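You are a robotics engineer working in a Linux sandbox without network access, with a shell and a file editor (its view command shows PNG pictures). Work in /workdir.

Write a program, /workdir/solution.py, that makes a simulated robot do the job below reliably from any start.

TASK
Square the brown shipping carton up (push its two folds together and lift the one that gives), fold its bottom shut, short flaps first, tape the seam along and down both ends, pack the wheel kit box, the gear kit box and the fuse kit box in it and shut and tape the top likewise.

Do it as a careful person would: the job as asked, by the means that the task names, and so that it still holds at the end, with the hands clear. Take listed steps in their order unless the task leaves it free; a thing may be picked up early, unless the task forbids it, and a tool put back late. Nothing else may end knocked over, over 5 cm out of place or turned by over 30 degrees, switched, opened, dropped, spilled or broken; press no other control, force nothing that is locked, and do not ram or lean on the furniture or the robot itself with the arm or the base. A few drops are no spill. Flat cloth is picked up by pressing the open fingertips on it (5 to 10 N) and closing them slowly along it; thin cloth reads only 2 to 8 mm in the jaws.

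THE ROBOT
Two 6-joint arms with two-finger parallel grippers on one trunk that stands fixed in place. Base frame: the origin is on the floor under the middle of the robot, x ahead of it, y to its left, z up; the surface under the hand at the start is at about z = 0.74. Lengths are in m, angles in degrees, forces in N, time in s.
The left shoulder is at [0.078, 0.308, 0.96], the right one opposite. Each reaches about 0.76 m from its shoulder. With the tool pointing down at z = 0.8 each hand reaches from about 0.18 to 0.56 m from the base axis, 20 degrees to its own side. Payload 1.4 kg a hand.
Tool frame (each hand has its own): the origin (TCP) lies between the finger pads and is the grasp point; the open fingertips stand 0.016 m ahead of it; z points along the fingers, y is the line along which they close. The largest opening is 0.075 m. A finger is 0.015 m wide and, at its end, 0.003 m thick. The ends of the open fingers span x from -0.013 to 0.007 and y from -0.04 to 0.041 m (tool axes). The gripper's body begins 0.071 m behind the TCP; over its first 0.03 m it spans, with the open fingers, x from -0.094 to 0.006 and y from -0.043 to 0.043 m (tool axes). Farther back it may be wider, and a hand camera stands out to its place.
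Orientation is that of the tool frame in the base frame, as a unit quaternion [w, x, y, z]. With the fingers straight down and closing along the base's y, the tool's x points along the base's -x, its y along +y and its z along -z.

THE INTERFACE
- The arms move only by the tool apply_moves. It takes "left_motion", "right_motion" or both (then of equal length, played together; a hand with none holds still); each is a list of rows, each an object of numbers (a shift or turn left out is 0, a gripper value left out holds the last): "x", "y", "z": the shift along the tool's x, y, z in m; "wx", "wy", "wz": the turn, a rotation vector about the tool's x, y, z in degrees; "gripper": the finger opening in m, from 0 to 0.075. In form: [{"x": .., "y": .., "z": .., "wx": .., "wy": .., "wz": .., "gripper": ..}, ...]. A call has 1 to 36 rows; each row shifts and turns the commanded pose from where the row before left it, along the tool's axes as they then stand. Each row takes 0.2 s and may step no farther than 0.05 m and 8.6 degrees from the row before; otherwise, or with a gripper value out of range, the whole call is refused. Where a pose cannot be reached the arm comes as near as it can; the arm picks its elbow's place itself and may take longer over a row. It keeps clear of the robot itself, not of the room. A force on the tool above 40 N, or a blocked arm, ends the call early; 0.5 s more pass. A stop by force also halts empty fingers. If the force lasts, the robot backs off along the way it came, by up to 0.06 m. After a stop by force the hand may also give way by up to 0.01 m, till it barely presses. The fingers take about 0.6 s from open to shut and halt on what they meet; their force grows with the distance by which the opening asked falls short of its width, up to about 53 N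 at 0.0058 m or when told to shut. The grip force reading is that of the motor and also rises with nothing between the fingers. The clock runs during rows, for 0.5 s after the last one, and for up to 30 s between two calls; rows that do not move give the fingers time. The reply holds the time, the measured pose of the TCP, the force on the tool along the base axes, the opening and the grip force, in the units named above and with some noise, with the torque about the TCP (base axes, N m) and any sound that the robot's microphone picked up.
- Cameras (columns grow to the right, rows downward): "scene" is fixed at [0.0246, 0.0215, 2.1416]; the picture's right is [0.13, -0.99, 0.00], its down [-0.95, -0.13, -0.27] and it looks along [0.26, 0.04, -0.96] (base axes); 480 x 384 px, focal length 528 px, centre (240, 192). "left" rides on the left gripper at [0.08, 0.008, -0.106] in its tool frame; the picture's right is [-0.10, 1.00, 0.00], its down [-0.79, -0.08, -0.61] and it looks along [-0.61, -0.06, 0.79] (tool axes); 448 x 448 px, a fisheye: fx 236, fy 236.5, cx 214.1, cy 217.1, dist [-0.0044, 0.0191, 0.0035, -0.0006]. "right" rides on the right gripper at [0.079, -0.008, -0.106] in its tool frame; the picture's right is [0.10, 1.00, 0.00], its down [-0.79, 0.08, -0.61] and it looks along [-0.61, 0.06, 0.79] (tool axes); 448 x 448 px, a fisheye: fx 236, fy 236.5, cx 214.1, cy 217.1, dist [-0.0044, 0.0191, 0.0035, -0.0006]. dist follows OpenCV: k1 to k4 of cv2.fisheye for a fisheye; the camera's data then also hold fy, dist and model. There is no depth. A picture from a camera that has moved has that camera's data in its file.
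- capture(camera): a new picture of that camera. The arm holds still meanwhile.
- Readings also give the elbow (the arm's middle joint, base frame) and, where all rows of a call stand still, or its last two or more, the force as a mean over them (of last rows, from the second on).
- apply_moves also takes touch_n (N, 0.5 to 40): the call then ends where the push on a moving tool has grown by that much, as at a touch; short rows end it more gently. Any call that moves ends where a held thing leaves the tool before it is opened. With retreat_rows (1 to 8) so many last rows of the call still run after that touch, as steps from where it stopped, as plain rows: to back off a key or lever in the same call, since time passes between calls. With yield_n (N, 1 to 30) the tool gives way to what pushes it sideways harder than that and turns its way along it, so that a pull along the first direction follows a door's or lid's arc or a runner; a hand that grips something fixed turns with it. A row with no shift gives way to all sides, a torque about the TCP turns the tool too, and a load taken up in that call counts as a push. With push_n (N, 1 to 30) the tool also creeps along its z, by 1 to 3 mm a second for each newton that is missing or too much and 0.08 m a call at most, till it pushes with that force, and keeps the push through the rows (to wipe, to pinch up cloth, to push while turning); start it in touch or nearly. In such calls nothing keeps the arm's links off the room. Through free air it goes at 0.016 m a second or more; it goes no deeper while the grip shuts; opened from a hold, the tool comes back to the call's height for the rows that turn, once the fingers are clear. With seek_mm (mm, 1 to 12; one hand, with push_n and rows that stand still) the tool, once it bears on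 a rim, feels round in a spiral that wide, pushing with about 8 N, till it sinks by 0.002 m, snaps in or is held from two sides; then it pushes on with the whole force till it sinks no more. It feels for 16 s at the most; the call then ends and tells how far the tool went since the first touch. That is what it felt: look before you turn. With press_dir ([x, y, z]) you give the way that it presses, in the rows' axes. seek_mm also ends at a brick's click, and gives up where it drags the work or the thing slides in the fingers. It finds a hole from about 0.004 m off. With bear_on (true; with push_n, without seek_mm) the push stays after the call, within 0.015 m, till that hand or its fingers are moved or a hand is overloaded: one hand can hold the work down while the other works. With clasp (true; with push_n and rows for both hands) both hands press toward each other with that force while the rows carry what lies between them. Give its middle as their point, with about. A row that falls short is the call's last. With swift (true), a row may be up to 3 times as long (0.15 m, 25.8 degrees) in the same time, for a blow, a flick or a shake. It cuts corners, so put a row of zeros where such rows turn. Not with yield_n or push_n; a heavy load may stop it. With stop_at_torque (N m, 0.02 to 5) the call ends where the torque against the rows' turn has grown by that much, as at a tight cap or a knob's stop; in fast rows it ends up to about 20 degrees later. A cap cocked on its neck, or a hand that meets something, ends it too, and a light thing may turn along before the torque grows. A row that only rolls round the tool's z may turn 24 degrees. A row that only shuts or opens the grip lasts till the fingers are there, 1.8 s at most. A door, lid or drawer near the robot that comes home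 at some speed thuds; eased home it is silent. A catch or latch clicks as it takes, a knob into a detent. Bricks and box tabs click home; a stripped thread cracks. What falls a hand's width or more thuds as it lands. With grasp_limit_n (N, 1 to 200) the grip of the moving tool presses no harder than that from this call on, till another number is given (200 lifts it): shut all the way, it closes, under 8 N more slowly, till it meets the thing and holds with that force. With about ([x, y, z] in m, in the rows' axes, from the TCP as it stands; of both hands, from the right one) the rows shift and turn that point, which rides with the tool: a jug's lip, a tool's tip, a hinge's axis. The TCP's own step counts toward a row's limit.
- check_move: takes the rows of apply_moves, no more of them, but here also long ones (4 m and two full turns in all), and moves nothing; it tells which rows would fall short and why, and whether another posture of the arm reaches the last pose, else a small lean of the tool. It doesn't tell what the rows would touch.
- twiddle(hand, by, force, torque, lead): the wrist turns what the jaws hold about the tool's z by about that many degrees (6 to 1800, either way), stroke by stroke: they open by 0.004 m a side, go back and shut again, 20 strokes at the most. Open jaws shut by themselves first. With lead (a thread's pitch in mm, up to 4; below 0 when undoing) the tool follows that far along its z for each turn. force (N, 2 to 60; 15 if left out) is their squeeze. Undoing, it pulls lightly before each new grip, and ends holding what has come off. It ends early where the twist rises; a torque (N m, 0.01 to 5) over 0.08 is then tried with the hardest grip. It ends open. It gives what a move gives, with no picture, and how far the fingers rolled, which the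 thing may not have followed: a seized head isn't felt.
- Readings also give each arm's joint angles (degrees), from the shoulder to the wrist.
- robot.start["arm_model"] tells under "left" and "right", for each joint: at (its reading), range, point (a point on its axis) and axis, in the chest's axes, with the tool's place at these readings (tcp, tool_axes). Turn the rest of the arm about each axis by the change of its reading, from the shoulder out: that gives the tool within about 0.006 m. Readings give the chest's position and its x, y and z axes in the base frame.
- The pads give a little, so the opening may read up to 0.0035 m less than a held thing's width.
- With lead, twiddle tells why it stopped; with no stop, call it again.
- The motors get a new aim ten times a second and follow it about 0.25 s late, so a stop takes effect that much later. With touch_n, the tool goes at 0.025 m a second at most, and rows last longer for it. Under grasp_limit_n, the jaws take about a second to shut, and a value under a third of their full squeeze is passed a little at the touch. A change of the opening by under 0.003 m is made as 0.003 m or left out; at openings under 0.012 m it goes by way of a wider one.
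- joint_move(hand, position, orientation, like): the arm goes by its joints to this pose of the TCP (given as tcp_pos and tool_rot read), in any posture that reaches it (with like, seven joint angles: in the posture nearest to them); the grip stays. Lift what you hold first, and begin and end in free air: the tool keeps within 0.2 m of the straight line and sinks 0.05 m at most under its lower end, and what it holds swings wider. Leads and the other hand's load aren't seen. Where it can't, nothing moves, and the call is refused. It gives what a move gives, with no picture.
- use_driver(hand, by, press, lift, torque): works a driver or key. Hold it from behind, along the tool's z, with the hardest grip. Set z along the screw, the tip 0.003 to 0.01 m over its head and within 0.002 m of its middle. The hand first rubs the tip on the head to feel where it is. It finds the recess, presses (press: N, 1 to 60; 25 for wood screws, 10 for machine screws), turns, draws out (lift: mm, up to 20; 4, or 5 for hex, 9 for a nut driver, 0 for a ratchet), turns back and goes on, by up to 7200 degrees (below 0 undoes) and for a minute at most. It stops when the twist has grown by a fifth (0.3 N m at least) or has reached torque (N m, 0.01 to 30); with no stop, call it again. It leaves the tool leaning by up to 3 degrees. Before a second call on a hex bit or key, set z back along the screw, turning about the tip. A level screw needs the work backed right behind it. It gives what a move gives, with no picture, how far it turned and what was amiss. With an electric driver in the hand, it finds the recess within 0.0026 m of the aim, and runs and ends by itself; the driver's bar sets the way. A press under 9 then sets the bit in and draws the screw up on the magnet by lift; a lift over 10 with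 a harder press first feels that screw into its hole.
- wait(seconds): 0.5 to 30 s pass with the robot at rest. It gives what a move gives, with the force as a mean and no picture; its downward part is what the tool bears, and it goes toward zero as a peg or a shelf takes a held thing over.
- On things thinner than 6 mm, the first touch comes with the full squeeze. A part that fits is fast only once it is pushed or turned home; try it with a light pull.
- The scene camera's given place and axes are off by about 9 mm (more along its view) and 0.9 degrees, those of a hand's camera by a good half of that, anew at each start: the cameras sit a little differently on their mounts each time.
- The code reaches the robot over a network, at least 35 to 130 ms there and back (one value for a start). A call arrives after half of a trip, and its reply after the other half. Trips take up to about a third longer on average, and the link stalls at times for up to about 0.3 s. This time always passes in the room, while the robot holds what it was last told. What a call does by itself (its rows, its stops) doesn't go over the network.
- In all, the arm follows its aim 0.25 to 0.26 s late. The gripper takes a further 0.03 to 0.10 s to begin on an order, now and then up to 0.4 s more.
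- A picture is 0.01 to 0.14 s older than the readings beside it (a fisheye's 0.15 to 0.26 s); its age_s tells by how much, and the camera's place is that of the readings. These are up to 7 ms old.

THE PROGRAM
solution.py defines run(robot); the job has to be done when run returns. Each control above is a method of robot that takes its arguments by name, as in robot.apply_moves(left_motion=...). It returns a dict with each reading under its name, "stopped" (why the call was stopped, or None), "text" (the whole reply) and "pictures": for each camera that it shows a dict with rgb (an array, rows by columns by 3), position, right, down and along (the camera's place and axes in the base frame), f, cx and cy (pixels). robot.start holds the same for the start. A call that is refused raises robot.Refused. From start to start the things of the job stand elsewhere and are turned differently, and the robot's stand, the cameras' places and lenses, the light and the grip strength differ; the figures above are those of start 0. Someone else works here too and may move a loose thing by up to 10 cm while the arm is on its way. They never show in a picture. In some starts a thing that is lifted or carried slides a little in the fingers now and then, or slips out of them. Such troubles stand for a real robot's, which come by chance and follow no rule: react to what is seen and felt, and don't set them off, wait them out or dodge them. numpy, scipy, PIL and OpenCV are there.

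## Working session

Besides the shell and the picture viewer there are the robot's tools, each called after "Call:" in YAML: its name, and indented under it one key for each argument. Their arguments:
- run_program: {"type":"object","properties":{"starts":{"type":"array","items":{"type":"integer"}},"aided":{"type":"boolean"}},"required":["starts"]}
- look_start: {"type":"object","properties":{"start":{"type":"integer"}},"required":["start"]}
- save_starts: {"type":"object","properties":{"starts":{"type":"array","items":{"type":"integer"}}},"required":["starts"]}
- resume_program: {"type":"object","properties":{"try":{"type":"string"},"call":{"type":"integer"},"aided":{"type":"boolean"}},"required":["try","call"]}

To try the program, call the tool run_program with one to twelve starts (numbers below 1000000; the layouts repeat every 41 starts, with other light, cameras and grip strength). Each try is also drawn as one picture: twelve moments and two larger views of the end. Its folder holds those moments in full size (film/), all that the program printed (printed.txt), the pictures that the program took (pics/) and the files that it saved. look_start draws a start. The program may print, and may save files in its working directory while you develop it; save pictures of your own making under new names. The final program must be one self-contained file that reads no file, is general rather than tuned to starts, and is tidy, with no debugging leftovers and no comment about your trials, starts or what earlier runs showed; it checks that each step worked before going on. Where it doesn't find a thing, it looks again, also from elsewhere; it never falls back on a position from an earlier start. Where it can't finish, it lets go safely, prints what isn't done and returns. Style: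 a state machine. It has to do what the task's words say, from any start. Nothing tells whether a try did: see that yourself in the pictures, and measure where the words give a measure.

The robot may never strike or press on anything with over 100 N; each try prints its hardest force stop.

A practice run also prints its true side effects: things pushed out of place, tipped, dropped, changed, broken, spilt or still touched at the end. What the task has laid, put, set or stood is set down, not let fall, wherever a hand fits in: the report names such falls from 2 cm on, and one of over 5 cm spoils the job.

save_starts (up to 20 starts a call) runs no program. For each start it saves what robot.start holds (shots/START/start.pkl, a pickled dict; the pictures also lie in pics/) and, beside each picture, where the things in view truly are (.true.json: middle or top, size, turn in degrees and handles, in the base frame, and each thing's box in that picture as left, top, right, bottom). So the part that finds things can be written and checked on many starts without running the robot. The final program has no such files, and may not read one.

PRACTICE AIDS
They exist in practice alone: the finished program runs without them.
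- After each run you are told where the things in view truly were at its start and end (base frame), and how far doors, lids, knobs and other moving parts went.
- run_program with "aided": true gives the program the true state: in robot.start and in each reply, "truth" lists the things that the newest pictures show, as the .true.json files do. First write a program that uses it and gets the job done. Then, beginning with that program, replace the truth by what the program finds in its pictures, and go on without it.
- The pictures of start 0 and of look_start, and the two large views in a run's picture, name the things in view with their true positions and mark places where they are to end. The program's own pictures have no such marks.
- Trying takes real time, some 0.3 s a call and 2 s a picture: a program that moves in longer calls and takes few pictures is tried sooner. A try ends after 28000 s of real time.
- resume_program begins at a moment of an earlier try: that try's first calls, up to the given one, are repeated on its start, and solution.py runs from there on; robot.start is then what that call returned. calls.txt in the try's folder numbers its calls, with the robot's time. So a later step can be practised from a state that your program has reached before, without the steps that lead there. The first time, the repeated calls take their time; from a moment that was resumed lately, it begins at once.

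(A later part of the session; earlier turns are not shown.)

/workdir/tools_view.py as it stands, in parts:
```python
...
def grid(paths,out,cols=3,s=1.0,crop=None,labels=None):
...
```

```bash
cd /workdir && cat src/d_things.py
```

```text
# ---------------------------------------------------------------- the things

TABLE = 0.736  # its height in the arms' own measure


def ring(corners):
    return np.stack([corners, np.roll(corners, -1, 0)], 1)


def rectangle(length, width, z):
    return np.array([(a * length / 2, b * width / 2, z) for a, b in ((1, 1), (1, -1), (-1, -1), (-1, 1))])


def circle(x, y, z, radius):
    return ring(np.array([(x, y, z) + radius * heading(a) for a in range(0, 360, 15)]))


def dotted(lines, spacing):
    """Points along the lines, and the lines' directions there."""
    counts = np.maximum(np.round(np.linalg.norm(lines[:, 1] - lines[:, 0], axis=1) / spacing).astype(int), 1)
    share = np.concatenate([(np.arange(n) + 0.5) / n for n in counts])[:, None]
    start, end = np.repeat(lines, counts, 0).transpose(1, 0, 2)
    return start + share * (end - start), unit(end - start)


def hidden(points, eye, panels):
    """Which of the points lie behind one of the panels (four corners each) as seen from the eye."""
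    corner, a, b = panels[:, 0], panels[:, 1] - panels[:, 0], panels[:, 3] - panels[:, 0]
    axes = np.linalg.inv(np.stack([a, b, unit(np.cross(a, b))], -1))
    near, far = np.einsum('mij,mj->mi', axes, eye - corner), np.einsum('mij,nmj->nmi', axes, points[:, None] - corner)
    crossed = (near[:, 2] * far[..., 2] < 0) & (np.abs(far[..., 2]) > 0.002)
    hit = near + (far - near) * (near[:, 2] / (near[:, 2] - far[..., 2] + 1e-12))[..., None]
    return (crossed & (np.abs(hit[..., :2] - 0.5) < 0.5).all(-1)).any(1)


def peaks(scores, apart, count):
    tops = np.argwhere(scores == ndimage.maximum_filter(scores, apart))
    return tops[np.argsort(-scores[tuple(tops.T)])[:count]]


class Thing:
    """Something with a pose, edges (lines) that pictures show and faces (panels) that hide them, in its own axes.

    screens are other things' faces that may hide it.
    support tells how well the last pictures bore it out in all, and fit for each spot; it is seen from a fit of `sure` on.
    """
    spacing, period, sure, screens = 0.006, 360, 0.22, np.zeros((0, 4, 3))

    def __init__(self, pose):
        self.pose, self.support, self.fit = pose, 0.0, 0.0

    def but(self, **changes):
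        other = copy.copy(self)
        vars(other).update(changes)
        return other

    def moved(self, by, turn=0.0):
        return self.but(pose=Pose(self.pose.p + by, rot(Z, turn) @ self.pose.R))

    @property
    def yaw(self):
        return azimuth(self.pose.R[:, 0])

    def panels(self):
        return np.zeros((0, 4, 3))

    def unhidden(self, points, view):
        return ~hidden(points, view.pose.p, np.vstack([self.pose.at(self.panels()), self.screens]))

    def seen(self, view):
        """The points of its edges that face the camera, and their directions."""
        points, directions = dotted(self.pose.at(self.lines()), self.spacing)
        free = self.unhidden(points, view)
        return points[free], directions[free]

    def evidence(self, views, rough=False):
        """The support that the pictures give its edges, and how much of them they show; no spot counts twice."""
        total = np.zeros(2)
        for view in views:
            points, directions = self.seen(view)
            at, way, _ = view.crossing(points, directions)
            weight = view.shows(points) / np.exp(-cdist(at.T, at.T, 'sqeuclidean') / 18).sum(1)
            total += weight @ view.sample(way, at, rough), weight.sum()
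        return total

    def rated(self, views):
        support, shown = self.evidence(views)
        support *= self.likeness(views)
        return self.but(support=support, fit=support / max(shown, 20))

    def likeness(self, views):
        return 1.0

    def nearby(self, views, step, shifts, turn, turns, rough=True, count=1):
        """Itself at the best peaks in a grid of places and turns around where it is."""
        offsets, angles = np.arange(-shifts, shifts + 1) * step, np.arange(-turns, turns + 1) * turn
        grid = np.stack(np.meshgrid(offsets, offsets, 0, indexing='ij'), -1)
        scores = np.zeros((len(angles), len(offsets), len(offsets)))
        for view in views:
            points, directions = self.seen(view)
            for layer, R in zip(scores, (rot(Z, angle) for angle in angles)):
                layer += view.support(self.pose.p + (points - self.pose.p) @ R.T, directions @ R.T, grid, rough).sum(-1)
        return [self.moved(grid[i, j, 0], angles[k]) for k, i, j in peaks(scores, 5, count)]

    def snapped(self, views, reach, swing):
        """Itself, moved on the table to where its edges lie on those of the pictures."""
        turn = math.degrees(0.004 / np.linalg.norm(self.lines()[..., :2], axis=-1).max())
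        [thing] = self.nearby(views, 0.004, round(reach / 0.004), turn, round(swing / turn))
        [thing] = thing.nearby(views, 0.0015, 3, turn / 3, 3, False)
        return thing.nearby(views, 0.0005, 2, turn / 9, 2, False)[0].rated(views)

    def candidates(self, views, count):
        """The places on the table that its level edges fit best."""
        cell = 0.004
        cells = np.stack(np.meshgrid(np.arange(0.15, 0.8, cell), np.arange(-0.85, 0.45, cell), [0], indexing='ij'), -1)
        cells = cells[:, :, 0]
        ways = np.array([heading(way * 180 / WAYS) for way in range(WAYS)])[:, None]

        @functools.cache
        def plan(z):
            total, count = np.zeros((WAYS,) + cells.shape[:2], np.float32), 1
            for view in views:
                shown = view.shows(cells + z * Z) & (np.linalg.norm(cells + z * Z - view.pose.p, axis=-1) < 0.55)
                total[:, shown] += view.support(cells[shown] + z * Z, ways, rough=True)
                count = count + shown
            return np.pad(total / count, [(0, 0), (64, 64), (64, 64)]).astype(np.float32)

        points, directions = dotted(self.pose.at(self.outline()), 1.5 * self.spacing)
        angles = np.arange(0, self.period, math.degrees(0.006 / np.linalg.norm((points - self.pose.p)[:, :2], axis=1).max()))
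        scores = np.zeros((len(angles),) + cells.shape[:2], np.float32)
        for score, angle in zip(scores, angles):
            spots = 64 + np.round((points - self.pose.p) @ rot(Z, angle).T / cell).astype(int)
            for (i, j, _), z, direction in zip(spots, np.round(points[:, 2] / 0.003) * 0.003, directions):
                way = round((azimuth(direction) + angle) * WAYS / 180) % WAYS
                score += plan(z)[way, i:i + score.shape[0], j:j + score.shape[1]]
        return [self.moved((cells[i, j] - self.pose.p) * [1, 1, 0], angles[k]) for k, i, j in peaks(scores, 7, count)]

    def outline(self):
        return self.lines()

    def found(self, views):
        return best(thing.snapped(views, 0.004, 3) for thing in self.candidates(views, 5))

    def refined(self, views):
        return self.snapped(views, 0.024, 10)

    def checked(self, views):
        return self.snapped(views, 0.008, 4)

    def near(self, other, distance, turn):
        return (np.linalg.norm((self.pose.p - other.pose.p)[:2]) < distance
                and abs(wrap(self.yaw - other.yaw, self.period)) < turn)


def best(things):
    return max(things, key=lambda thing: thing.support)


class Kit(Thing):
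    """A small box with a white label on its top; its pose is that of its foot, its seat its place in the row on the mat."""
    spacing, period, squeeze, weight, rise, CENTRE = 0.005, 180, 22, 1.0, 0.15, (0, 0, 0)

    def __init__(self, name, size, hue, seat):
        super().__init__(Pose([0, 0, TABLE + 0.008], np.eye(3)))
        self.name, self.size, self.width, self.hue, self.seat = name, size, size[1], hue, seat * X

    def outline(self):
        length, width, height = self.size
        return np.vstack([ring(rectangle(length - rim, width - rim, height)) for rim in (0, 0.009)])

    def lines(self):
        top, foot = rectangle(*self.size), rectangle(*self.size[:2], 0)
        return np.vstack([self.outline(), ring(foot), np.stack([foot, top], 1)])

    def panels(self):
        top, foot = ring(rectangle(*self.size)), ring(rectangle(*self.size[:2], 0))
        return np.vstack([np.hstack([top, foot[:, ::-1]]), top[None, :, 0]])

    def headed(self, yaw):
        """The same box, with that of its ends in front which is nearer to this direction."""
        return self.moved(0, 180) if abs(wrap(self.yaw - yaw)) > 90 else self

    def checked(self, views):
        """From close by, a small error in height shows as one in size, so the height is let vary for the fit."""
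        fits = (self.moved(rise * Z).snapped(views, 0.008, 4) for rise in np.arange(-0.015, 0.004, 0.003))
        seen = max(fits, key=lambda kit: kit.fit)
        return seen.moved((self.pose.p - seen.pose.p) * Z)

    def likeness(self, views):
        """Grows with the share of its top's rim that has its colour, in the light that its white label shows."""
        length, width, height = self.size
        rim, label = (dotted(self.pose.at(ring(rectangle(length - inset, width - inset, height))), self.spacing)[0]
                      for inset in (0.004, 0.02))
        tints = [np.zeros((1, 3))]
        for view in views:
            colours, whites = (view.colours(spots[view.shows(spots) & self.unhidden(spots, view)]) for spots in (rim, label))
            if len(whites):
                tints.append(colours / (np.percentile(whites, 85, 0) + 1))
        hue, saturation, _ = cv2.cvtColor(np.vstack(tints)[None].astype(np.float32), cv2.COLOR_RGB2HSV)[0].T
        return 0.2 + np.mean((np.abs(wrap(hue - self.hue)) < 30) & (saturation > 0.25))


class Gun(Thing):
    """The tape gun on its side: x runs from the handle to the nose, and the origin is at the handle's height."""
    ROLL, ROLLER, GRIP, CENTRE = (0.037, 0.01, 0.02), (0.14, -0.0505, -0.002), (-0.05, -0.017, 0), (0.015, 0, 0)
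    name, sure, width, squeeze, weight, rise, on_edge = 'tape gun', 0.28, 0.023, 200, 4.3, 0.075, False

    def __init__(self):
        super().__init__(Pose([0, 0, TABLE + 0.029], np.eye(3)))

    def lines(self):
        if not self.on_edge:
            handle = ring(rectangle(0.129, 0.02, 0.012)) + (-0.0875, -0.017, 0)
            return np.vstack([handle] + [circle(*self.ROLL, radius) for radius in (0.054, 0.037)])
        rims = np.vstack([circle(*self.ROLL[:2], z, 0.054)[:12] for z in (0.02, -0.024)])
        handle = ring(rectangle(0.129, 0.024, 0)) @ rot(X, 90) + (-0.0875, -0.007, 0)
        return Pose(0.014 * Z, rot(Y, -7) @ rot(X, 90)).at(np.vstack([handle, rims]))

    def refined(self, views):
        """After a slip it may stand on its edge, with the side that it should lie on to its left."""
        seen = Thing.refined(self.but(on_edge=False), views)
        guesses = self.but(on_edge=True).nearby(views, 0.006, 15, 5, 14, count=5) if seen.fit < self.sure else []
        return best([seen] + [guess.checked(views) for guess in guesses])


class Carton(Thing):
    """A tube of four walls with a flap at either end of each: x runs along it, z to its bottom end.

    spread is the angle between the front and the left wall (90 when square); flaps[end][wall] are the flaps' angles
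    inward, for the ends (bottom, top) and the walls (left, back, right, front); tapes is the number of taped ends.
    """
    name, spacing = 'carton', 0.008
    LENGTH, WIDTH, FLAP, CARD = 0.22, 0.15, 0.075, 0.003
    HINGE = (0.047, 0.051, 0.047, 0.051)
    LEEWAY, WEIGHTS = np.array([15, 15, 4, 6, 4, 12, 12, 12, 12]), np.array([3, 3, 8, 3, 5, 2, 2, 2, 2])

    def __init__(self):
        super().__init__(Pose([0, 0, TABLE + 0.0065], np.column_stack([Y, -Z, -X])))
        self.spread, self.flaps, self.tapes = 2.0, np.zeros((2, 4)), 0

    def base(self, wall):
        """The middle of a wall, the direction along it and its outward normal, in the carton's axes."""
        across, along = self.WIDTH / 2 * heading(self.spread), self.LENGTH / 2 * X
        corners = [along + across, along - across, -along - across, -along + across]
        a, b = corners[wall], corners[(wall + 1) % 4]
        normal = np.cross(Z, unit(b - a))
        return (a + b) / 2 + self.CARD / 2 * normal, (b - a) / 2, normal

    def wall(self, wall):
        middle, half, _ = self.base(wall)
        rise = self.HINGE[wall] * Z
        return middle + np.array([-half - rise, half - rise, half + rise, -half + rise])

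    def flap(self, end, wall):
        middle, half, normal = self.base(wall)
        out, angle = (1 - 2 * end) * Z, self.flaps[end, wall]
        half, leaf = half - self.CARD * unit(half), self.FLAP * (cos(angle) * out - sin(angle) * normal)
        return middle + self.HINGE[wall] * out + np.array([-half, half, half + leaf, -half + leaf])

    def panels(self):
        return np.array([self.wall(w) for w in range(4)] + [self.flap(e, w) for e in range(2) for w in range(4)])

    def lines(self):
        if self.spread < 10:
            return self.outline()
        panels = self.panels()
        long = panels[5:5 + 4 * self.tapes:2]
        return np.vstack([panels[:4, 1:3], 0.3 * long[:, :2] + 0.7 * long[:, :1:-1]] + [ring(flap) for flap in panels[4:]])

    def outline(self):
        """Of the flat carton: the upper layer."""
        return np.vstack([self.wall(0)[None, 1:3]] + [ring(self.flap(e, w)) for e in range(2) for w in range(2)])

    @property
    def site(self):
        """Level axes at its centre, with y along it to the robot's left."""
        return Pose(self.pose.p, rot(Z, wrap(self.yaw - 90, 180)))

    @property
    def foot(self):
        """The same axes on the table, under the middle of the front wall."""
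        return Pose(self.pose.at(self.base(3)[0]) * [1, 1, 0] + TABLE * Z, self.site.R)

    @property
    def turns(self):
        """Quarter turns from lying on the front wall: 1 is bottom up, 3 upright."""
        return round(math.atan2(self.pose.R[2, 2], -self.pose.R[2, 1]) / (math.pi / 2)) % 4

    def upper(self, side):
        """The index of the upper flap on that side (a direction in the axes of its site)."""
        return self.turns // 2, int(np.argmax([self.pose.R @ self.base(w)[2] @ self.site.R @ side for w in range(4)]))

    def bends(self, *sides):
        return [self.flaps[self.upper(side)] for side in sides]

    def folded(self, angle, *indices):
        flaps = self.flaps.copy()
        for index in indices:
            flaps[index] = angle
        return self.but(flaps=flaps)

    def sealed(self, ends):
        return self.folded(90, slice(ends)).but(tapes=ends)

    def opened(self, spread):
        """Itself at another spread, with the front wall where it is."""
        other = self.but(spread=spread)
        return other.moved(self.pose.R @ (self.base(3)[0] - other.base(3)[0]))

    def placed(self, place, yaw):
        return self.moved(np.r_[np.asarray(place)[:2] - self.pose.p[:2], 0], wrap(yaw - self.yaw, 180))

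    def tipped(self, degrees):
        """Itself, turned about its length so that the side toward the robot rises."""
        return self.but(pose=Pose(self.pose.p, rot(self.site.R[:, 1], degrees) @ self.pose.R)).rested()

    def rested(self):
        """Itself, lifted or lowered to touch the table."""
        return self.moved((TABLE + self.CARD / 2 - self.pose.at(self.panels())[..., 2].min()) * Z)

    def varied(self, change):
        """Itself, changed in place (three values, mm), direction, spread and upper flaps (degrees)."""
        other = self.moved(change[:3] / 1000, change[3])
        if self.spread < 10:
            return other
        flaps = self.flaps.copy()
        flaps[self.turns // 2] += change[5:] * (self.turns % 2)
        other = other.but(spread=np.clip(self.spread + change[4], 12, 135), flaps=flaps)
        return other.moved((other.rested().pose.p - self.rested().pose.p) * Z)

    def change_from(self, other):
        return np.r_[1000 * (self.pose.p - other.pose.p)[:2], 1000 * (self.pose.p - self.rested().pose.p)[2],
                     wrap(self.yaw - other.yaw), self.spread - other.spread, (self.flaps - other.flaps)[self.turns // 2]]

    def likelihood(self, views, expected, rough=False):
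        return self.evidence(views, rough)[0] - self.WEIGHTS @ np.log1p((self.change_from(expected) / self.LEEWAY) ** 2)

    def drawn_in(self, views, expected, width):
        """One step toward the edges that the pictures show within `width` pixels of its own."""
        points, directions = dotted(self.pose.at(self.lines()), self.spacing)
        others = [dotted(other.pose.at(other.lines()), self.spacing)[0] for other in map(self.varied, 0.1 * np.eye(9))]
        offsets, change = np.linspace(-width, width, 4 * width + 1)[:, None], self.change_from(expected)
        pull = 10 * self.WEIGHTS / (self.LEEWAY ** 2 + change ** 2)
        normal, target = np.diag(pull + 0.02), -pull * change
        for view in views:
            free = self.unhidden(points, view) & view.shows(points)
            at, way, across = view.crossing(points[free], directions[free])
            support = view.sample(way, at[:, None] + offsets * across[:, None])
            odds = np.exp(6 * support - 2 * (offsets / width) ** 2)
            miss, weight = (odds * offsets).sum(0) / odds.sum(0), np.maximum((odds * support).sum(0) / odds.sum(0), 0)
            slope = np.array([10 * ((view.project(other[free]) - at) * across).sum(0) for other in others])
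            normal, target = normal + (slope * weight) @ slope.T, target + (slope * weight) @ miss
        return self.varied(np.linalg.solve(normal, target))

    def fitted(self, views, expected):
        carton = self
        for width in (6, 4, 3):
            carton = carton.drawn_in(views, expected, width)
        for wall in range(4 if self.turns % 2 else 0):
            bent = [carton.folded(angle, (self.turns // 2, wall)) for angle in range(-6, 105, 6)]
            carton = max([carton] + bent, key=lambda c: c.likelihood(views, expected))
        for width in (3, 2, 2):
            carton = carton.drawn_in(views, expected, width)
        return carton.rated(views)

    def refined(self, views, swing=15):
        guesses = self.nearby(views, 0.008, 14, 3, swing // 3, count=6)
        for change in (-12, 12) if self.spread > 10 else ():
            guesses += self.varied(change * np.eye(9)[4]).nearby(views, 0.008, 4, 3, 4, count=2)
        guesses.sort(key=lambda guess: -guess.likelihood(views, self, True))
        fits = (guess.fitted(views, self) for guess in [self] + guesses[:3])
        return max(fits, key=lambda fit: fit.likelihood(views, self))

    def holds(self, kit):
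        return (np.abs(self.site.local(kit.pose.p)[:2]) < (self.WIDTH / 2, self.LENGTH / 2)).all()

    def bare_spots(self, views):
        """How many spots along the seam and down the end walls look like the card beside them, in a view from the left
        end and one from the right: the tape is redder than that, or glints where it lies level."""
        contrasts = collections.defaultdict(list)
        for view, side in zip(views, (1, -1)):
            site = self.fitted([view], self).site
            spots = [((0, side * k * 0.008, 0.054), Z) for k in range(-12, 14)]
            spots += [((0, side * 0.113, z), side * Y) for z in (0.036, 0.027, 0.018)]
            for spot, normal in spots:
                points = site.at(spot + np.outer((-0.017, -0.01, 0.01, 0.017, -0.046, -0.036, 0.036, 0.046), X))
                if unit(site.local(view.pose.p) - spot) @ normal > 0.08 and view.shows(points).all():
                    light = np.log(view.colours(points) + 5)
                    change = light[:4] - np.median(light[4:], 0)
                    contrasts[spot].append(np.mean(np.linalg.norm(change, axis=1) if normal[2] else change @ (X - Z)))
        return sum(max(shown) < 0.085 for shown in contrasts.values())


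def kits():
    return [Kit('wheel kit box', (0.09, 0.055, 0.034), 215, 0), Kit('gear kit box', (0.095, 0.052, 0.04), 20, 0.09),
            Kit('fuse kit box', (0.075, 0.045, 0.028), 125, -0.09)]
```

```bash
cd /workdir && ls runs/081_start177/pics | grep png | sort -n | tr '\n' ' '; echo; grep -n -v -E "apply_moves|capture|check_move" runs/081_start177/calls.txt | head -30; head -5 runs/081_start177/calls.txt; cat tools_view.py; cat mk.sh; cat dev2.py
```

```text
000_left.png 000_right.png 000_scene.png 002_left.png 003_right.png 006_left.png 007_right.png 010_left.png 011_right.png 014_left.png 015_right.png 018_left.png 019_right.png 021_left.png 022_right.png 025_left.png 026_right.png 028_left.png 029_right.png 032_left.png 033_right.png 040_left.png 041_right.png 048_left.png 049_right.png 061_left.png 062_right.png 075_left.png 076_right.png 086_left.png 087_right.png 095_left.png 096_right.png 111_left.png 112_right.png 127_left.png 128_right.png 136_left.png 137_right.png 144_left.png 145_right.png 161_left.png 162_right.png 176_left.png 177_right.png 183_right.png 186_right.png 197_right.png 200_right.png 206_right.png 236_left.png 237_right.png 240_left.png 242_right.png 244_right.png 247_right.png 258_right.png 260_left.png 261_right.png 267_left.png 269_right.png 277_left.png 278_right.png 287_left.png 288_right.png 296_left.png 297_right.png 300_left.png 303_left.png 310_left.png 311_right.png 314_left.png 317_left.png 329_right.png 332_right.png 340_left.png 341_right.png 344_right.png 348_right.png 360_left.png 361_right.png 364_left.png 368_left.png 379_right.png 382_right.png 395_left.png 396_right.png 399_left.png 402_left.png 414_right.png 417_right.png 425_left.png 426_right.png 429_right.png 433_left.png 436_left.png 447_right.png 450_right.png 463_left.png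 464_right.png 471_left.png 472_right.png 487_left.png 488_right.png 501_left.png 502_right.png 509_left.png 510_right.png 516_left.png 517_right.png 538_left.png 539_right.png 559_left.png 560_right.png 566_left.png 567_right.png 574_left.png 575_right.png 581_left.png 582_right.png 603_left.png 604_right.png 624_left.png 625_right.png 631_left.png 632_right.png 639_left.png 640_right.png 646_left.png 647_right.png 667_left.png 668_right.png 689_left.png 690_right.png 696_left.png 697_right.png 703_left.png 704_right.png 
54:54 138.8 s wait
85:85 216.7 s wait
100:100 241.2 s wait
107:107 266.4 s wait
129:129 317.2 s wait
143:143 343.3 s wait
294:294 703.7 s joint_move
295:295 704.5 s joint_move
375:375 875.1 s joint_move
376:376 875.9 s joint_move
434:434 1002.9 s wait
448:448 1026.8 s wait
455:455 1051.6 s wait
483:483 1104.5 s wait
504:504 1136.7 s wait
546:546 1230.9 s wait
567:567 1263.4 s wait
609:609 1358.4 s wait
630:630 1390.8 s wait
1 4.6 s apply_moves
2 4.7 s capture
3 4.8 s capture
4 9.7 s apply_moves
5 9.8 s capture
import sys, cv2, numpy as np
def up(path, out, s=3, crop=None):
    im=cv2.imread(path)
    if crop: im=im[crop[1]:crop[3],crop[0]:crop[2]]
    cv2.imwrite(out, cv2.resize(im,None,fx=s,fy=s,interpolation=cv2.INTER_CUBIC))
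def grid(paths,out,cols=3,s=1.0,crop=None,labels=None):
    ims=[]
    for i,p in enumerate(paths):
        im=cv2.imread(p) if isinstance(p,str) else p
        if crop: im=im[crop[1]:crop[3],crop[0]:crop[2]]
        im=cv2.resize(im,None,fx=s,fy=s,interpolation=cv2.INTER_CUBIC if s>1 else cv2.INTER_AREA)
        l=labels[i] if labels else (p[-22:] if isinstance(p,str) else str(i))
        cv2.putText(im,str(l),(3,14),0,0.45,(0,0,0),3);cv2.putText(im,str(l),(3,14),0,0.45,(0,255,255),1)
        ims.append(im)
    h=max(i.shape[0] for i in ims); w=max(i.shape[1] for i in ims)
    rows=(len(ims)+cols-1)//cols
    G=np.zeros((rows*h,cols*w,3),np.uint8)
    for i,im in enumerate(ims):
        r,c=divmod(i,cols); G[r*h:r*h+im.shape[0],c*w:c*w+im.shape[1]]=im
    cv2.imwrite(out,G)
#!/bin/bash
# mk.sh "dict(opts)" [ck.pkl,ck.pkl] [patch.py]  -> dev solution.py
(cat src/?_*.py dev2.py; echo "OPT = ${1:-{\}}"; echo "CHECKPOINT = ["; for c in ${2//,/ }; do echo "'$(base64 -w0 $c)',"; done; echo "]"; [ -n "$3" ] && cat $3) > solution.py
python3 -c "exec(open('solution.py').read())"; date

# ---------------------------------------------------------------- development only
import pickle, base64, time, traceback, sys, types
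_LOG = []
def log(*a):
    if not _LOG: _LOG.append(open('log.txt', 'w'))
    print(*a, file=_LOG[0], flush=True)
def f3(v): return '[' + ' '.join('%.3f' % a for a in v) + ']'
def f0(v): return '[' + ' '.join('%d' % round(a) for a in v) + ']'
D = types.SimpleNamespace(truth={}, job=None, looks=[], gauge=Pose([0, 0, -0.004], np.eye(3)), state='', true=None)
class Counted:
    def __init__(s, robot, n=0):
        s.robot, s.n, s.start, s.Refused = robot, n, robot.start, robot.Refused
    def __getattr__(s, name):
        f = getattr(s.robot, name)
        def call(**k):
            s.n += 1
            r = f(**k)
            if name == 'capture': D.truth.update({t['name']: t for t in r.get('truth') or []})
            else:
                D.truth = {}
                extra = [l for l in r['text'].split('\n') if l and not l.startswith(('stops so far', 'time', 'left_', 'right_', 'chest', 'left joints', 'right joints'))]
                if extra: log('   >> #%d' % s.n, ' | '.join(extra)[:200].replace('heard: ', '').replace('rip, ', 'r'))
            return r
        return call
def caller():
    f = sys._getframe(2)
    while f.f_code.co_name in ('move', 'send', '_send', 'trail', '<genexpr>'): f = f.f_back
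    return '%s:%d' % (f.f_code.co_name, f.f_lineno - f.f_code.co_firstlineno)
_send0 = Rig.send
def _send(g, orders, options):
    try: _send0(g, orders, options)
    finally:
        for h in orders:
            P, G = g.pose(h), orders[h][-1].goal
            log('  . #%d %s %s p%s e%s er%s F%s ff%s g%.0f' % (g.robot.n, caller(), h[0], f3(P.at(TIP)), f0((P.at(TIP) - G.at(TIP)) * 1000), f0(rotvec(P.R @ G.R.T)), f0(g.reading[h + '_force']), f0(G.wrench[:3]), 1000 * g.width(h)))
    if re.match(OPT.get('peek', '$'), caller()): peek(caller())
    if re.match(OPT.get('roller', '$'), caller()): roller(g, caller())
    if g.held and re.match(OPT.get('inhand', '$'), caller()): inhand(g, caller())
Rig.send = _send
NAMES = ('left', 'back', 'right', 'front')
def true_carton(prior):
    T = {k.replace('brown shipping carton', '').strip(): t for k, t in D.truth.items() if 'carton' in k}
    c = prior.but(flaps=prior.flaps.copy()); known = np.zeros((2, 4), bool)
    for w, n in enumerate(NAMES):
        if n + ' wall' in T: c.spread = 180 - T[n + ' wall']['now'] if n == 'back' else T[n + ' wall']['now']
        for e, m in enumerate(('bottom', 'top')):
            if '%s %s flap' % (n, m) in T: c.flaps[e, w] = T['%s %s flap' % (n, m)]['now']; known[e, w] = True
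    A, B = [], []
    for w, n in enumerate(NAMES):
        t = T.get('' if n == 'front' else n + ' wall')
        if t: A.append(c.wall(w).mean(0)); B.append(t['centre'])
        for e, m in enumerate(('bottom', 'top')):
            t = T.get('%s %s flap' % (n, m))
            if t: A += [c.flap(e, w).mean(0), c.flap(e, w)[:2].mean(0)]; B += [t['centre'], t['pivot']]
    if len(A) < 4: return None
    A, B = np.array(A), D.gauge.at(np.array(B)); R = Rotation.align_vectors(B - B.mean(0), A - A.mean(0))[0].as_matrix()
    return c.but(pose=Pose(B.mean(0) - R @ A.mean(0), R), known=known)
def true_thing(thing):
    if isinstance(thing, Carton): return true_carton(thing)
    t = D.truth.get('red tape gun' if isinstance(thing, Gun) else thing.name)
    if not t: return None
    p = np.array(t['centre']) - (0 if isinstance(thing, Gun) else thing.size[2] / 2) * Z
    return thing.but(pose=D.gauge @ Pose(p, rot(Z, t['yaw'])), tilt=t['tilt'])
def tell(t):
    if t is None: return 'None'
    s = '%s y%.0f' % (f3(t.pose.p), t.yaw)
    if isinstance(t, Carton):
        tilt = math.degrees(math.acos(min(1, np.abs(t.pose.R[2]).max())))
        s += ' t%d%s sp%.0f ' % (t.turns, '+%.0f' % tilt if tilt > 1.5 else '', t.spread) + ''.join(f0(f) if np.abs(f).max() > 2.5 else '-' for f in t.flaps)
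    return s + (' tilt%d' % t.tilt if getattr(t, 'tilt', 0) else '')
def peek(tag):
    D.job.rig.robot.capture(camera='scene'); t = true_carton(D.true or D.job.carton); D.true = t or D.true
    log('   peek', tag, tell(t))
def inhand(g, tag):
    hand, thing, grasp = g.held; v = g.view(hand); t = D.truth.get('red tape gun' if isinstance(thing, Gun) else thing.name); P = g.pose(hand) @ grasp.inverse()
    D.looks.append(dict(state=D.state, n=g.robot.n, how='inhand', views=[pack_view(v)], prior=dump(thing.but(pose=P)), seen=None, true=None, truth=t))
    if t: log('   inhand', tag, f0(1000 * (P.local(D.gauge.at(t['centre'])) - (0 if isinstance(thing, Gun) else thing.size[2] / 2) * Z)), 'tilt %d/%d' % (t['tilt'], math.degrees(math.acos(np.clip(P.R[2, 2], -1, 1)))))
def roller(g, tag):
    from scipy.optimize import least_squares
    g.robot.capture(camera='scene'); t = D.truth.get('red tape gun'); c = true_carton(D.true or D.job.carton); D.true = c or D.true
    if not t or not c: return log('   roller', tag, 'unseen')
    site = D.job.carton.site; P = g.pose('right') @ getattr(D, 'grasp', TAPING_GRASP).inverse(); R = lambda v: rot(Z, v[0]) @ rot(site.R[:, 1], v[1]) @ P.R
    v = least_squares(lambda v: [math.degrees(math.acos(R(v)[2, 2])) - t['tilt'], np.hypot(*R(v)[:2, 0]) * wrap(azimuth(R(v)[:, 0]) - t['yaw'] - azimuth(D.gauge.R[:, 0])), 0.1 * v[0]], [0.1, 0.1]).x
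    T = Pose(D.gauge.at(t['centre']), R(v)); cs = c.site
    log('   roller', tag, 'true', f0(1000 * cs.local(T.at(Gun.ROLLER))), 'est', f0(1000 * site.local(P.at(Gun.ROLLER))), 'axis', f0(np.degrees(T.R[:, 2] @ cs.R)[1:]), 'car', f0(1000 * site.local(cs.p)), '%.0f' % wrap(c.yaw - D.job.carton.yaw, 180))
_gs = grasp_seen
def grasp_seen(rig):
    D.grasp = _gs(rig); log('   slip', f0(1000 * (rig.held[2].p - D.grasp.p))); return D.grasp
def pack_view(v):
    return dict(png=cv2.imencode('.png', v.rgb)[1].tobytes(), hand=v.hand, q=v.q, p=v.pose.p, R=v.pose.R, focal=v.focal, centre=v.centre, lens=v.lens)
def dump(t): return t and dict(vars(t), pose=(t.pose.p, t.pose.R), cls=type(t).__name__)
def watch(cls, name):
    plain = getattr(cls, name)
    def method(self, views, *a, **k):
        if getattr(D, 'busy', 0): return plain(self, views, *a, **k)
        D.busy = 1; t0 = time.time()
        try: seen = plain(self, views, *a, **k)
        finally: D.busy = 0
        true = true_thing((D.true or self) if cls is Carton else self)
        if cls is Carton and true: D.true = true
        if cls is Carton and true and true.turns == 3 and D.state == 'pack':
            K = {k.name[0]: f0(1000 * true.site.local(t.pose.p)) for k in D.job.kits for t in [true_thing(k)] if t and true.holds(t)}
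            if K: log('  inside', K)
        D.looks.append(dict(state=D.state, n=D.job.rig.robot.n, how=name, views=[pack_view(v) for v in views] if name != 'found' or cls is Carton or D.state != 'survey' else None, prior=dump(self), seen=dump(seen), true=dump(true)))
        err = ''
        if true and seen:
            err = ' e%s %.0f' % (f0(1000 * (seen.pose.p - true.pose.p)[:2]), wrap(seen.yaw - true.yaw, 180))
            if cls is Carton and true.spread > 10: err += ' s%.0f f%s' % (seen.spread - true.spread, f0((seen.flaps - true.flaps)[true.turns // 2]))
        log('  %s %s %s%s fit%.2f' % (name[0], getattr(self, 'name', cls.__name__)[:3], tell(true) if true else '?' + tell(seen), err, seen.fit if seen else 0))
        if true and name == 'refined' and cls.__name__ in OPT.get('truth', '') and (cls is not Carton or true.spread > 10):
            if cls is Carton:
                R = rot(Z, true.yaw - 90) @ rot(Y, 90 * true.turns) @ Carton().pose.R
                return true.but(pose=Pose(true.pose.p, R)).rested()
            return true
        return seen
    setattr(cls, name, method)
for _c in (Carton, Gun, Kit):
    for _n in ('found', 'refined', 'checked'): watch(_c, _n)
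_tc = Carton.bare_spots
def _bare_spots(c, views):
    out = _tc(c, views); log('  tape [%d]' % out, ''.join(s[0] for s in D.job.rig.heard)); return out
Carton.bare_spots = _bare_spots
_print = print
def print(*a, **k):
    if not k: log('!!', *a)
    _print(*a, **k)
_view0 = Rig.view
def _view(g, hand):
    v = _view0(g, hand)
    if D.state == 'survey': D.early = {**getattr(D, 'early', {}), **D.truth}; D.truth = dict(D.early)
    return v
Rig.view = _view
def gauge(job):
    P = [(t.pose.p, s.pose.p) for s in job.kits + [job.carton] * 3 for t in [true_thing(s)] if t and np.linalg.norm(t.pose.p - s.pose.p) < 0.04]
    if len(P) < 4: return
    A, B = (np.array(P)[:, k, :2] @ [1, 1j] for k in (0, 1)); w = np.angle(np.vdot(A - A.mean(), B - B.mean())); t = B.mean() - np.exp(1j * w) * A.mean()
    D.gauge = Pose([t.real, t.imag, -0.004], rot(Z, math.degrees(w))); log('  gauge %s %.1f' % (f3(D.gauge.p), math.degrees(w)))
def freeze(o):
    if isinstance(o, Pose): return ('#P', o.p, o.R, o.wrench)
    if isinstance(o, Order): return ('#O', [freeze(x) for x in o])
    if isinstance(o, (Thing, Arm, Rig, Job)): return ('#C', type(o).__name__, {k: freeze(v) for k, v in vars(o).items() if k not in ('robot', 'views')})
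    if type(o) is dict: return {k: freeze(v) for k, v in o.items() if k not in ('pictures', 'truth')}
    if type(o) in (list, tuple): return [freeze(x) for x in o]
    return o
def thaw(o):
    if type(o) is tuple and o and type(o[0]) is str:
        if o[0] == '#P': return Pose(*o[1:])
        if o[0] == '#O': return Order(*thaw(o[1]))
        if o[0] == '#C':
            c = globals()[o[1]]; x = c.__new__(c); vars(x).update(thaw(o[2])); return x
    if type(o) is dict: return {k: thaw(v) for k, v in o.items()}
    if type(o) is list: return [thaw(x) for x in o]
    return o
def traced(name, f):
    @functools.wraps(f)
    def state(job):
        D.state = name; n = job.rig.robot.n
        if name not in ('look', 'decide'): log('== %s #%d t%.0f' % (name, n, job.rig.reading['time']))
        if name != 'survey' and n != getattr(D, 'saved', 0):
            D.saved = n
            pickle.dump(dict(job=freeze(job), n=n, state=name, gauge=freeze(D.gauge), true=freeze(D.true)), open('ck_%d.pkl' % n, 'wb'))
        if eval(OPT.get('stop', '0'), globals(), dict(job=job, state=name)): return None
        out = f(job)
        if name == 'survey': gauge(job)
        return out
    return state
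def run(robot):
    if CHECKPOINT:
        ck = min((pickle.loads(base64.b64decode(c)) for c in CHECKPOINT), key=lambda c: abs(thaw(c['job']).rig.reading['time'] - robot.start['time'])); init = Rig.__init__; Rig.__init__ = lambda g, r: None; job = Job(robot); Rig.__init__ = init; vars(job).update(vars(thaw(ck['job'])))
        job.rig.robot = Counted(robot, ck['n']); D.gauge, D.true = thaw(ck['gauge']), thaw(ck['true']); Job.survey = functools.wraps(Job.survey)(lambda j: getattr(j, ck['state'])); job.tries['survey'] = 0; job.tries[ck['state']] -= 1
    else: job = Job(Counted(robot))
    D.job = job
    for name in STATES:
        if hasattr(Job, name) and not (CHECKPOINT and name == 'survey'): setattr(Job, name, traced(name, getattr(Job, name)))
    try: job.run()
    except Exception: log('!!', [(x.name, x.lineno) for x in traceback.extract_tb(sys.exc_info()[2])][2:], repr(sys.exc_info()[1])[:200])
    log('== end #%d t%.0f' % (job.rig.robot.n, job.rig.reading['time']))
    pickle.dump(D.looks, open('looks.pkl', 'wb'))
STATES = 'survey look decide lay open square tumble pack fold_short fold_long tape inspect put_back recover give_up'.split()
```

```bash
cd /workdir && python3 -c "
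from tools_view import grid
d='runs/081_start177/pics/'
n='332_right 340_left 341_right 344_right 348_right 360_left 361_right 364_left 368_left 379_right 382_right 395_left 396_right 399_left 402_left 414_right 417_right 425_left 426_right 429_right'.split()
grid([d+x+'.png' for x in n],'v/a.png',5,s=0.8,labels=n)
"; sed -n 296,392p runs/081_start177/calls.txt | tr '\n' ';'
```

```text
296 709.9 s apply_moves;297 710.0 s capture;298 710.1 s capture;299 718.5 s apply_moves;300 722.1 s apply_moves;301 722.2 s capture;302 724.9 s apply_moves;303 727.1 s apply_moves;304 727.2 s capture;305 729.8 s apply_moves;306 731.8 s apply_moves;307 737.0 s apply_moves;308 739.0 s apply_moves;309 740.8 s apply_moves;310 742.2 s apply_moves;311 743.8 s apply_moves;312 744.8 s apply_moves;313 746.0 s apply_moves;314 747.8 s apply_moves;315 753.3 s apply_moves;316 753.4 s capture;317 753.5 s capture;318 759.1 s apply_moves;319 762.5 s apply_moves;320 762.6 s capture;321 765.7 s apply_moves;322 768.0 s apply_moves;323 768.0 s capture;324 770.6 s apply_moves;325 772.5 s apply_moves;326 777.3 s apply_moves;327 778.1 s apply_moves;328 779.7 s apply_moves;329 780.7 s apply_moves;330 781.9 s apply_moves;331 783.5 s apply_moves;332 787.1 s apply_moves;333 791.3 s apply_moves;334 791.4 s capture;335 794.0 s apply_moves;336 796.2 s apply_moves;337 796.3 s capture;338 798.9 s apply_moves;339 801.3 s apply_moves;340 806.0 s apply_moves;341 808.0 s apply_moves;342 809.8 s apply_moves;343 811.2 s apply_moves;344 812.8 s apply_moves;345 813.8 s apply_moves;346 815.0 s apply_moves;347 816.8 s apply_moves;348 822.2 s apply_moves;349 822.3 s capture;350 822.4 s capture;351 828.0 s apply_moves;352 831.5 s apply_moves;353 831.6 s capture;354 834.8 s apply_moves;355 837.0 s apply_moves;356 837.1 s capture;357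 839.8 s apply_moves;358 842.2 s apply_moves;359 845.0 s apply_moves;360 845.9 s apply_moves;361 847.5 s apply_moves;362 849.4 s apply_moves;363 850.6 s apply_moves;364 852.2 s apply_moves;365 855.4 s apply_moves;366 859.8 s apply_moves;367 860.0 s capture;368 862.4 s apply_moves;369 864.6 s apply_moves;370 864.7 s capture;371 867.4 s apply_moves;372 869.6 s apply_moves;373 872.5 s apply_moves;374 874.3 s apply_moves;375 875.1 s joint_move;376 875.9 s joint_move;377 881.4 s apply_moves;378 881.4 s capture;379 881.5 s capture;380 890.3 s apply_moves;381 894.5 s apply_moves;382 894.6 s capture;383 898.7 s apply_moves;384 903.1 s apply_moves;385 903.2 s capture;386 905.8 s apply_moves;387 908.0 s apply_moves;388 908.1 s capture;389 910.7 s apply_moves;390 913.1 s apply_moves;391 914.6 s apply_moves;392 915.4 s apply_moves;
```

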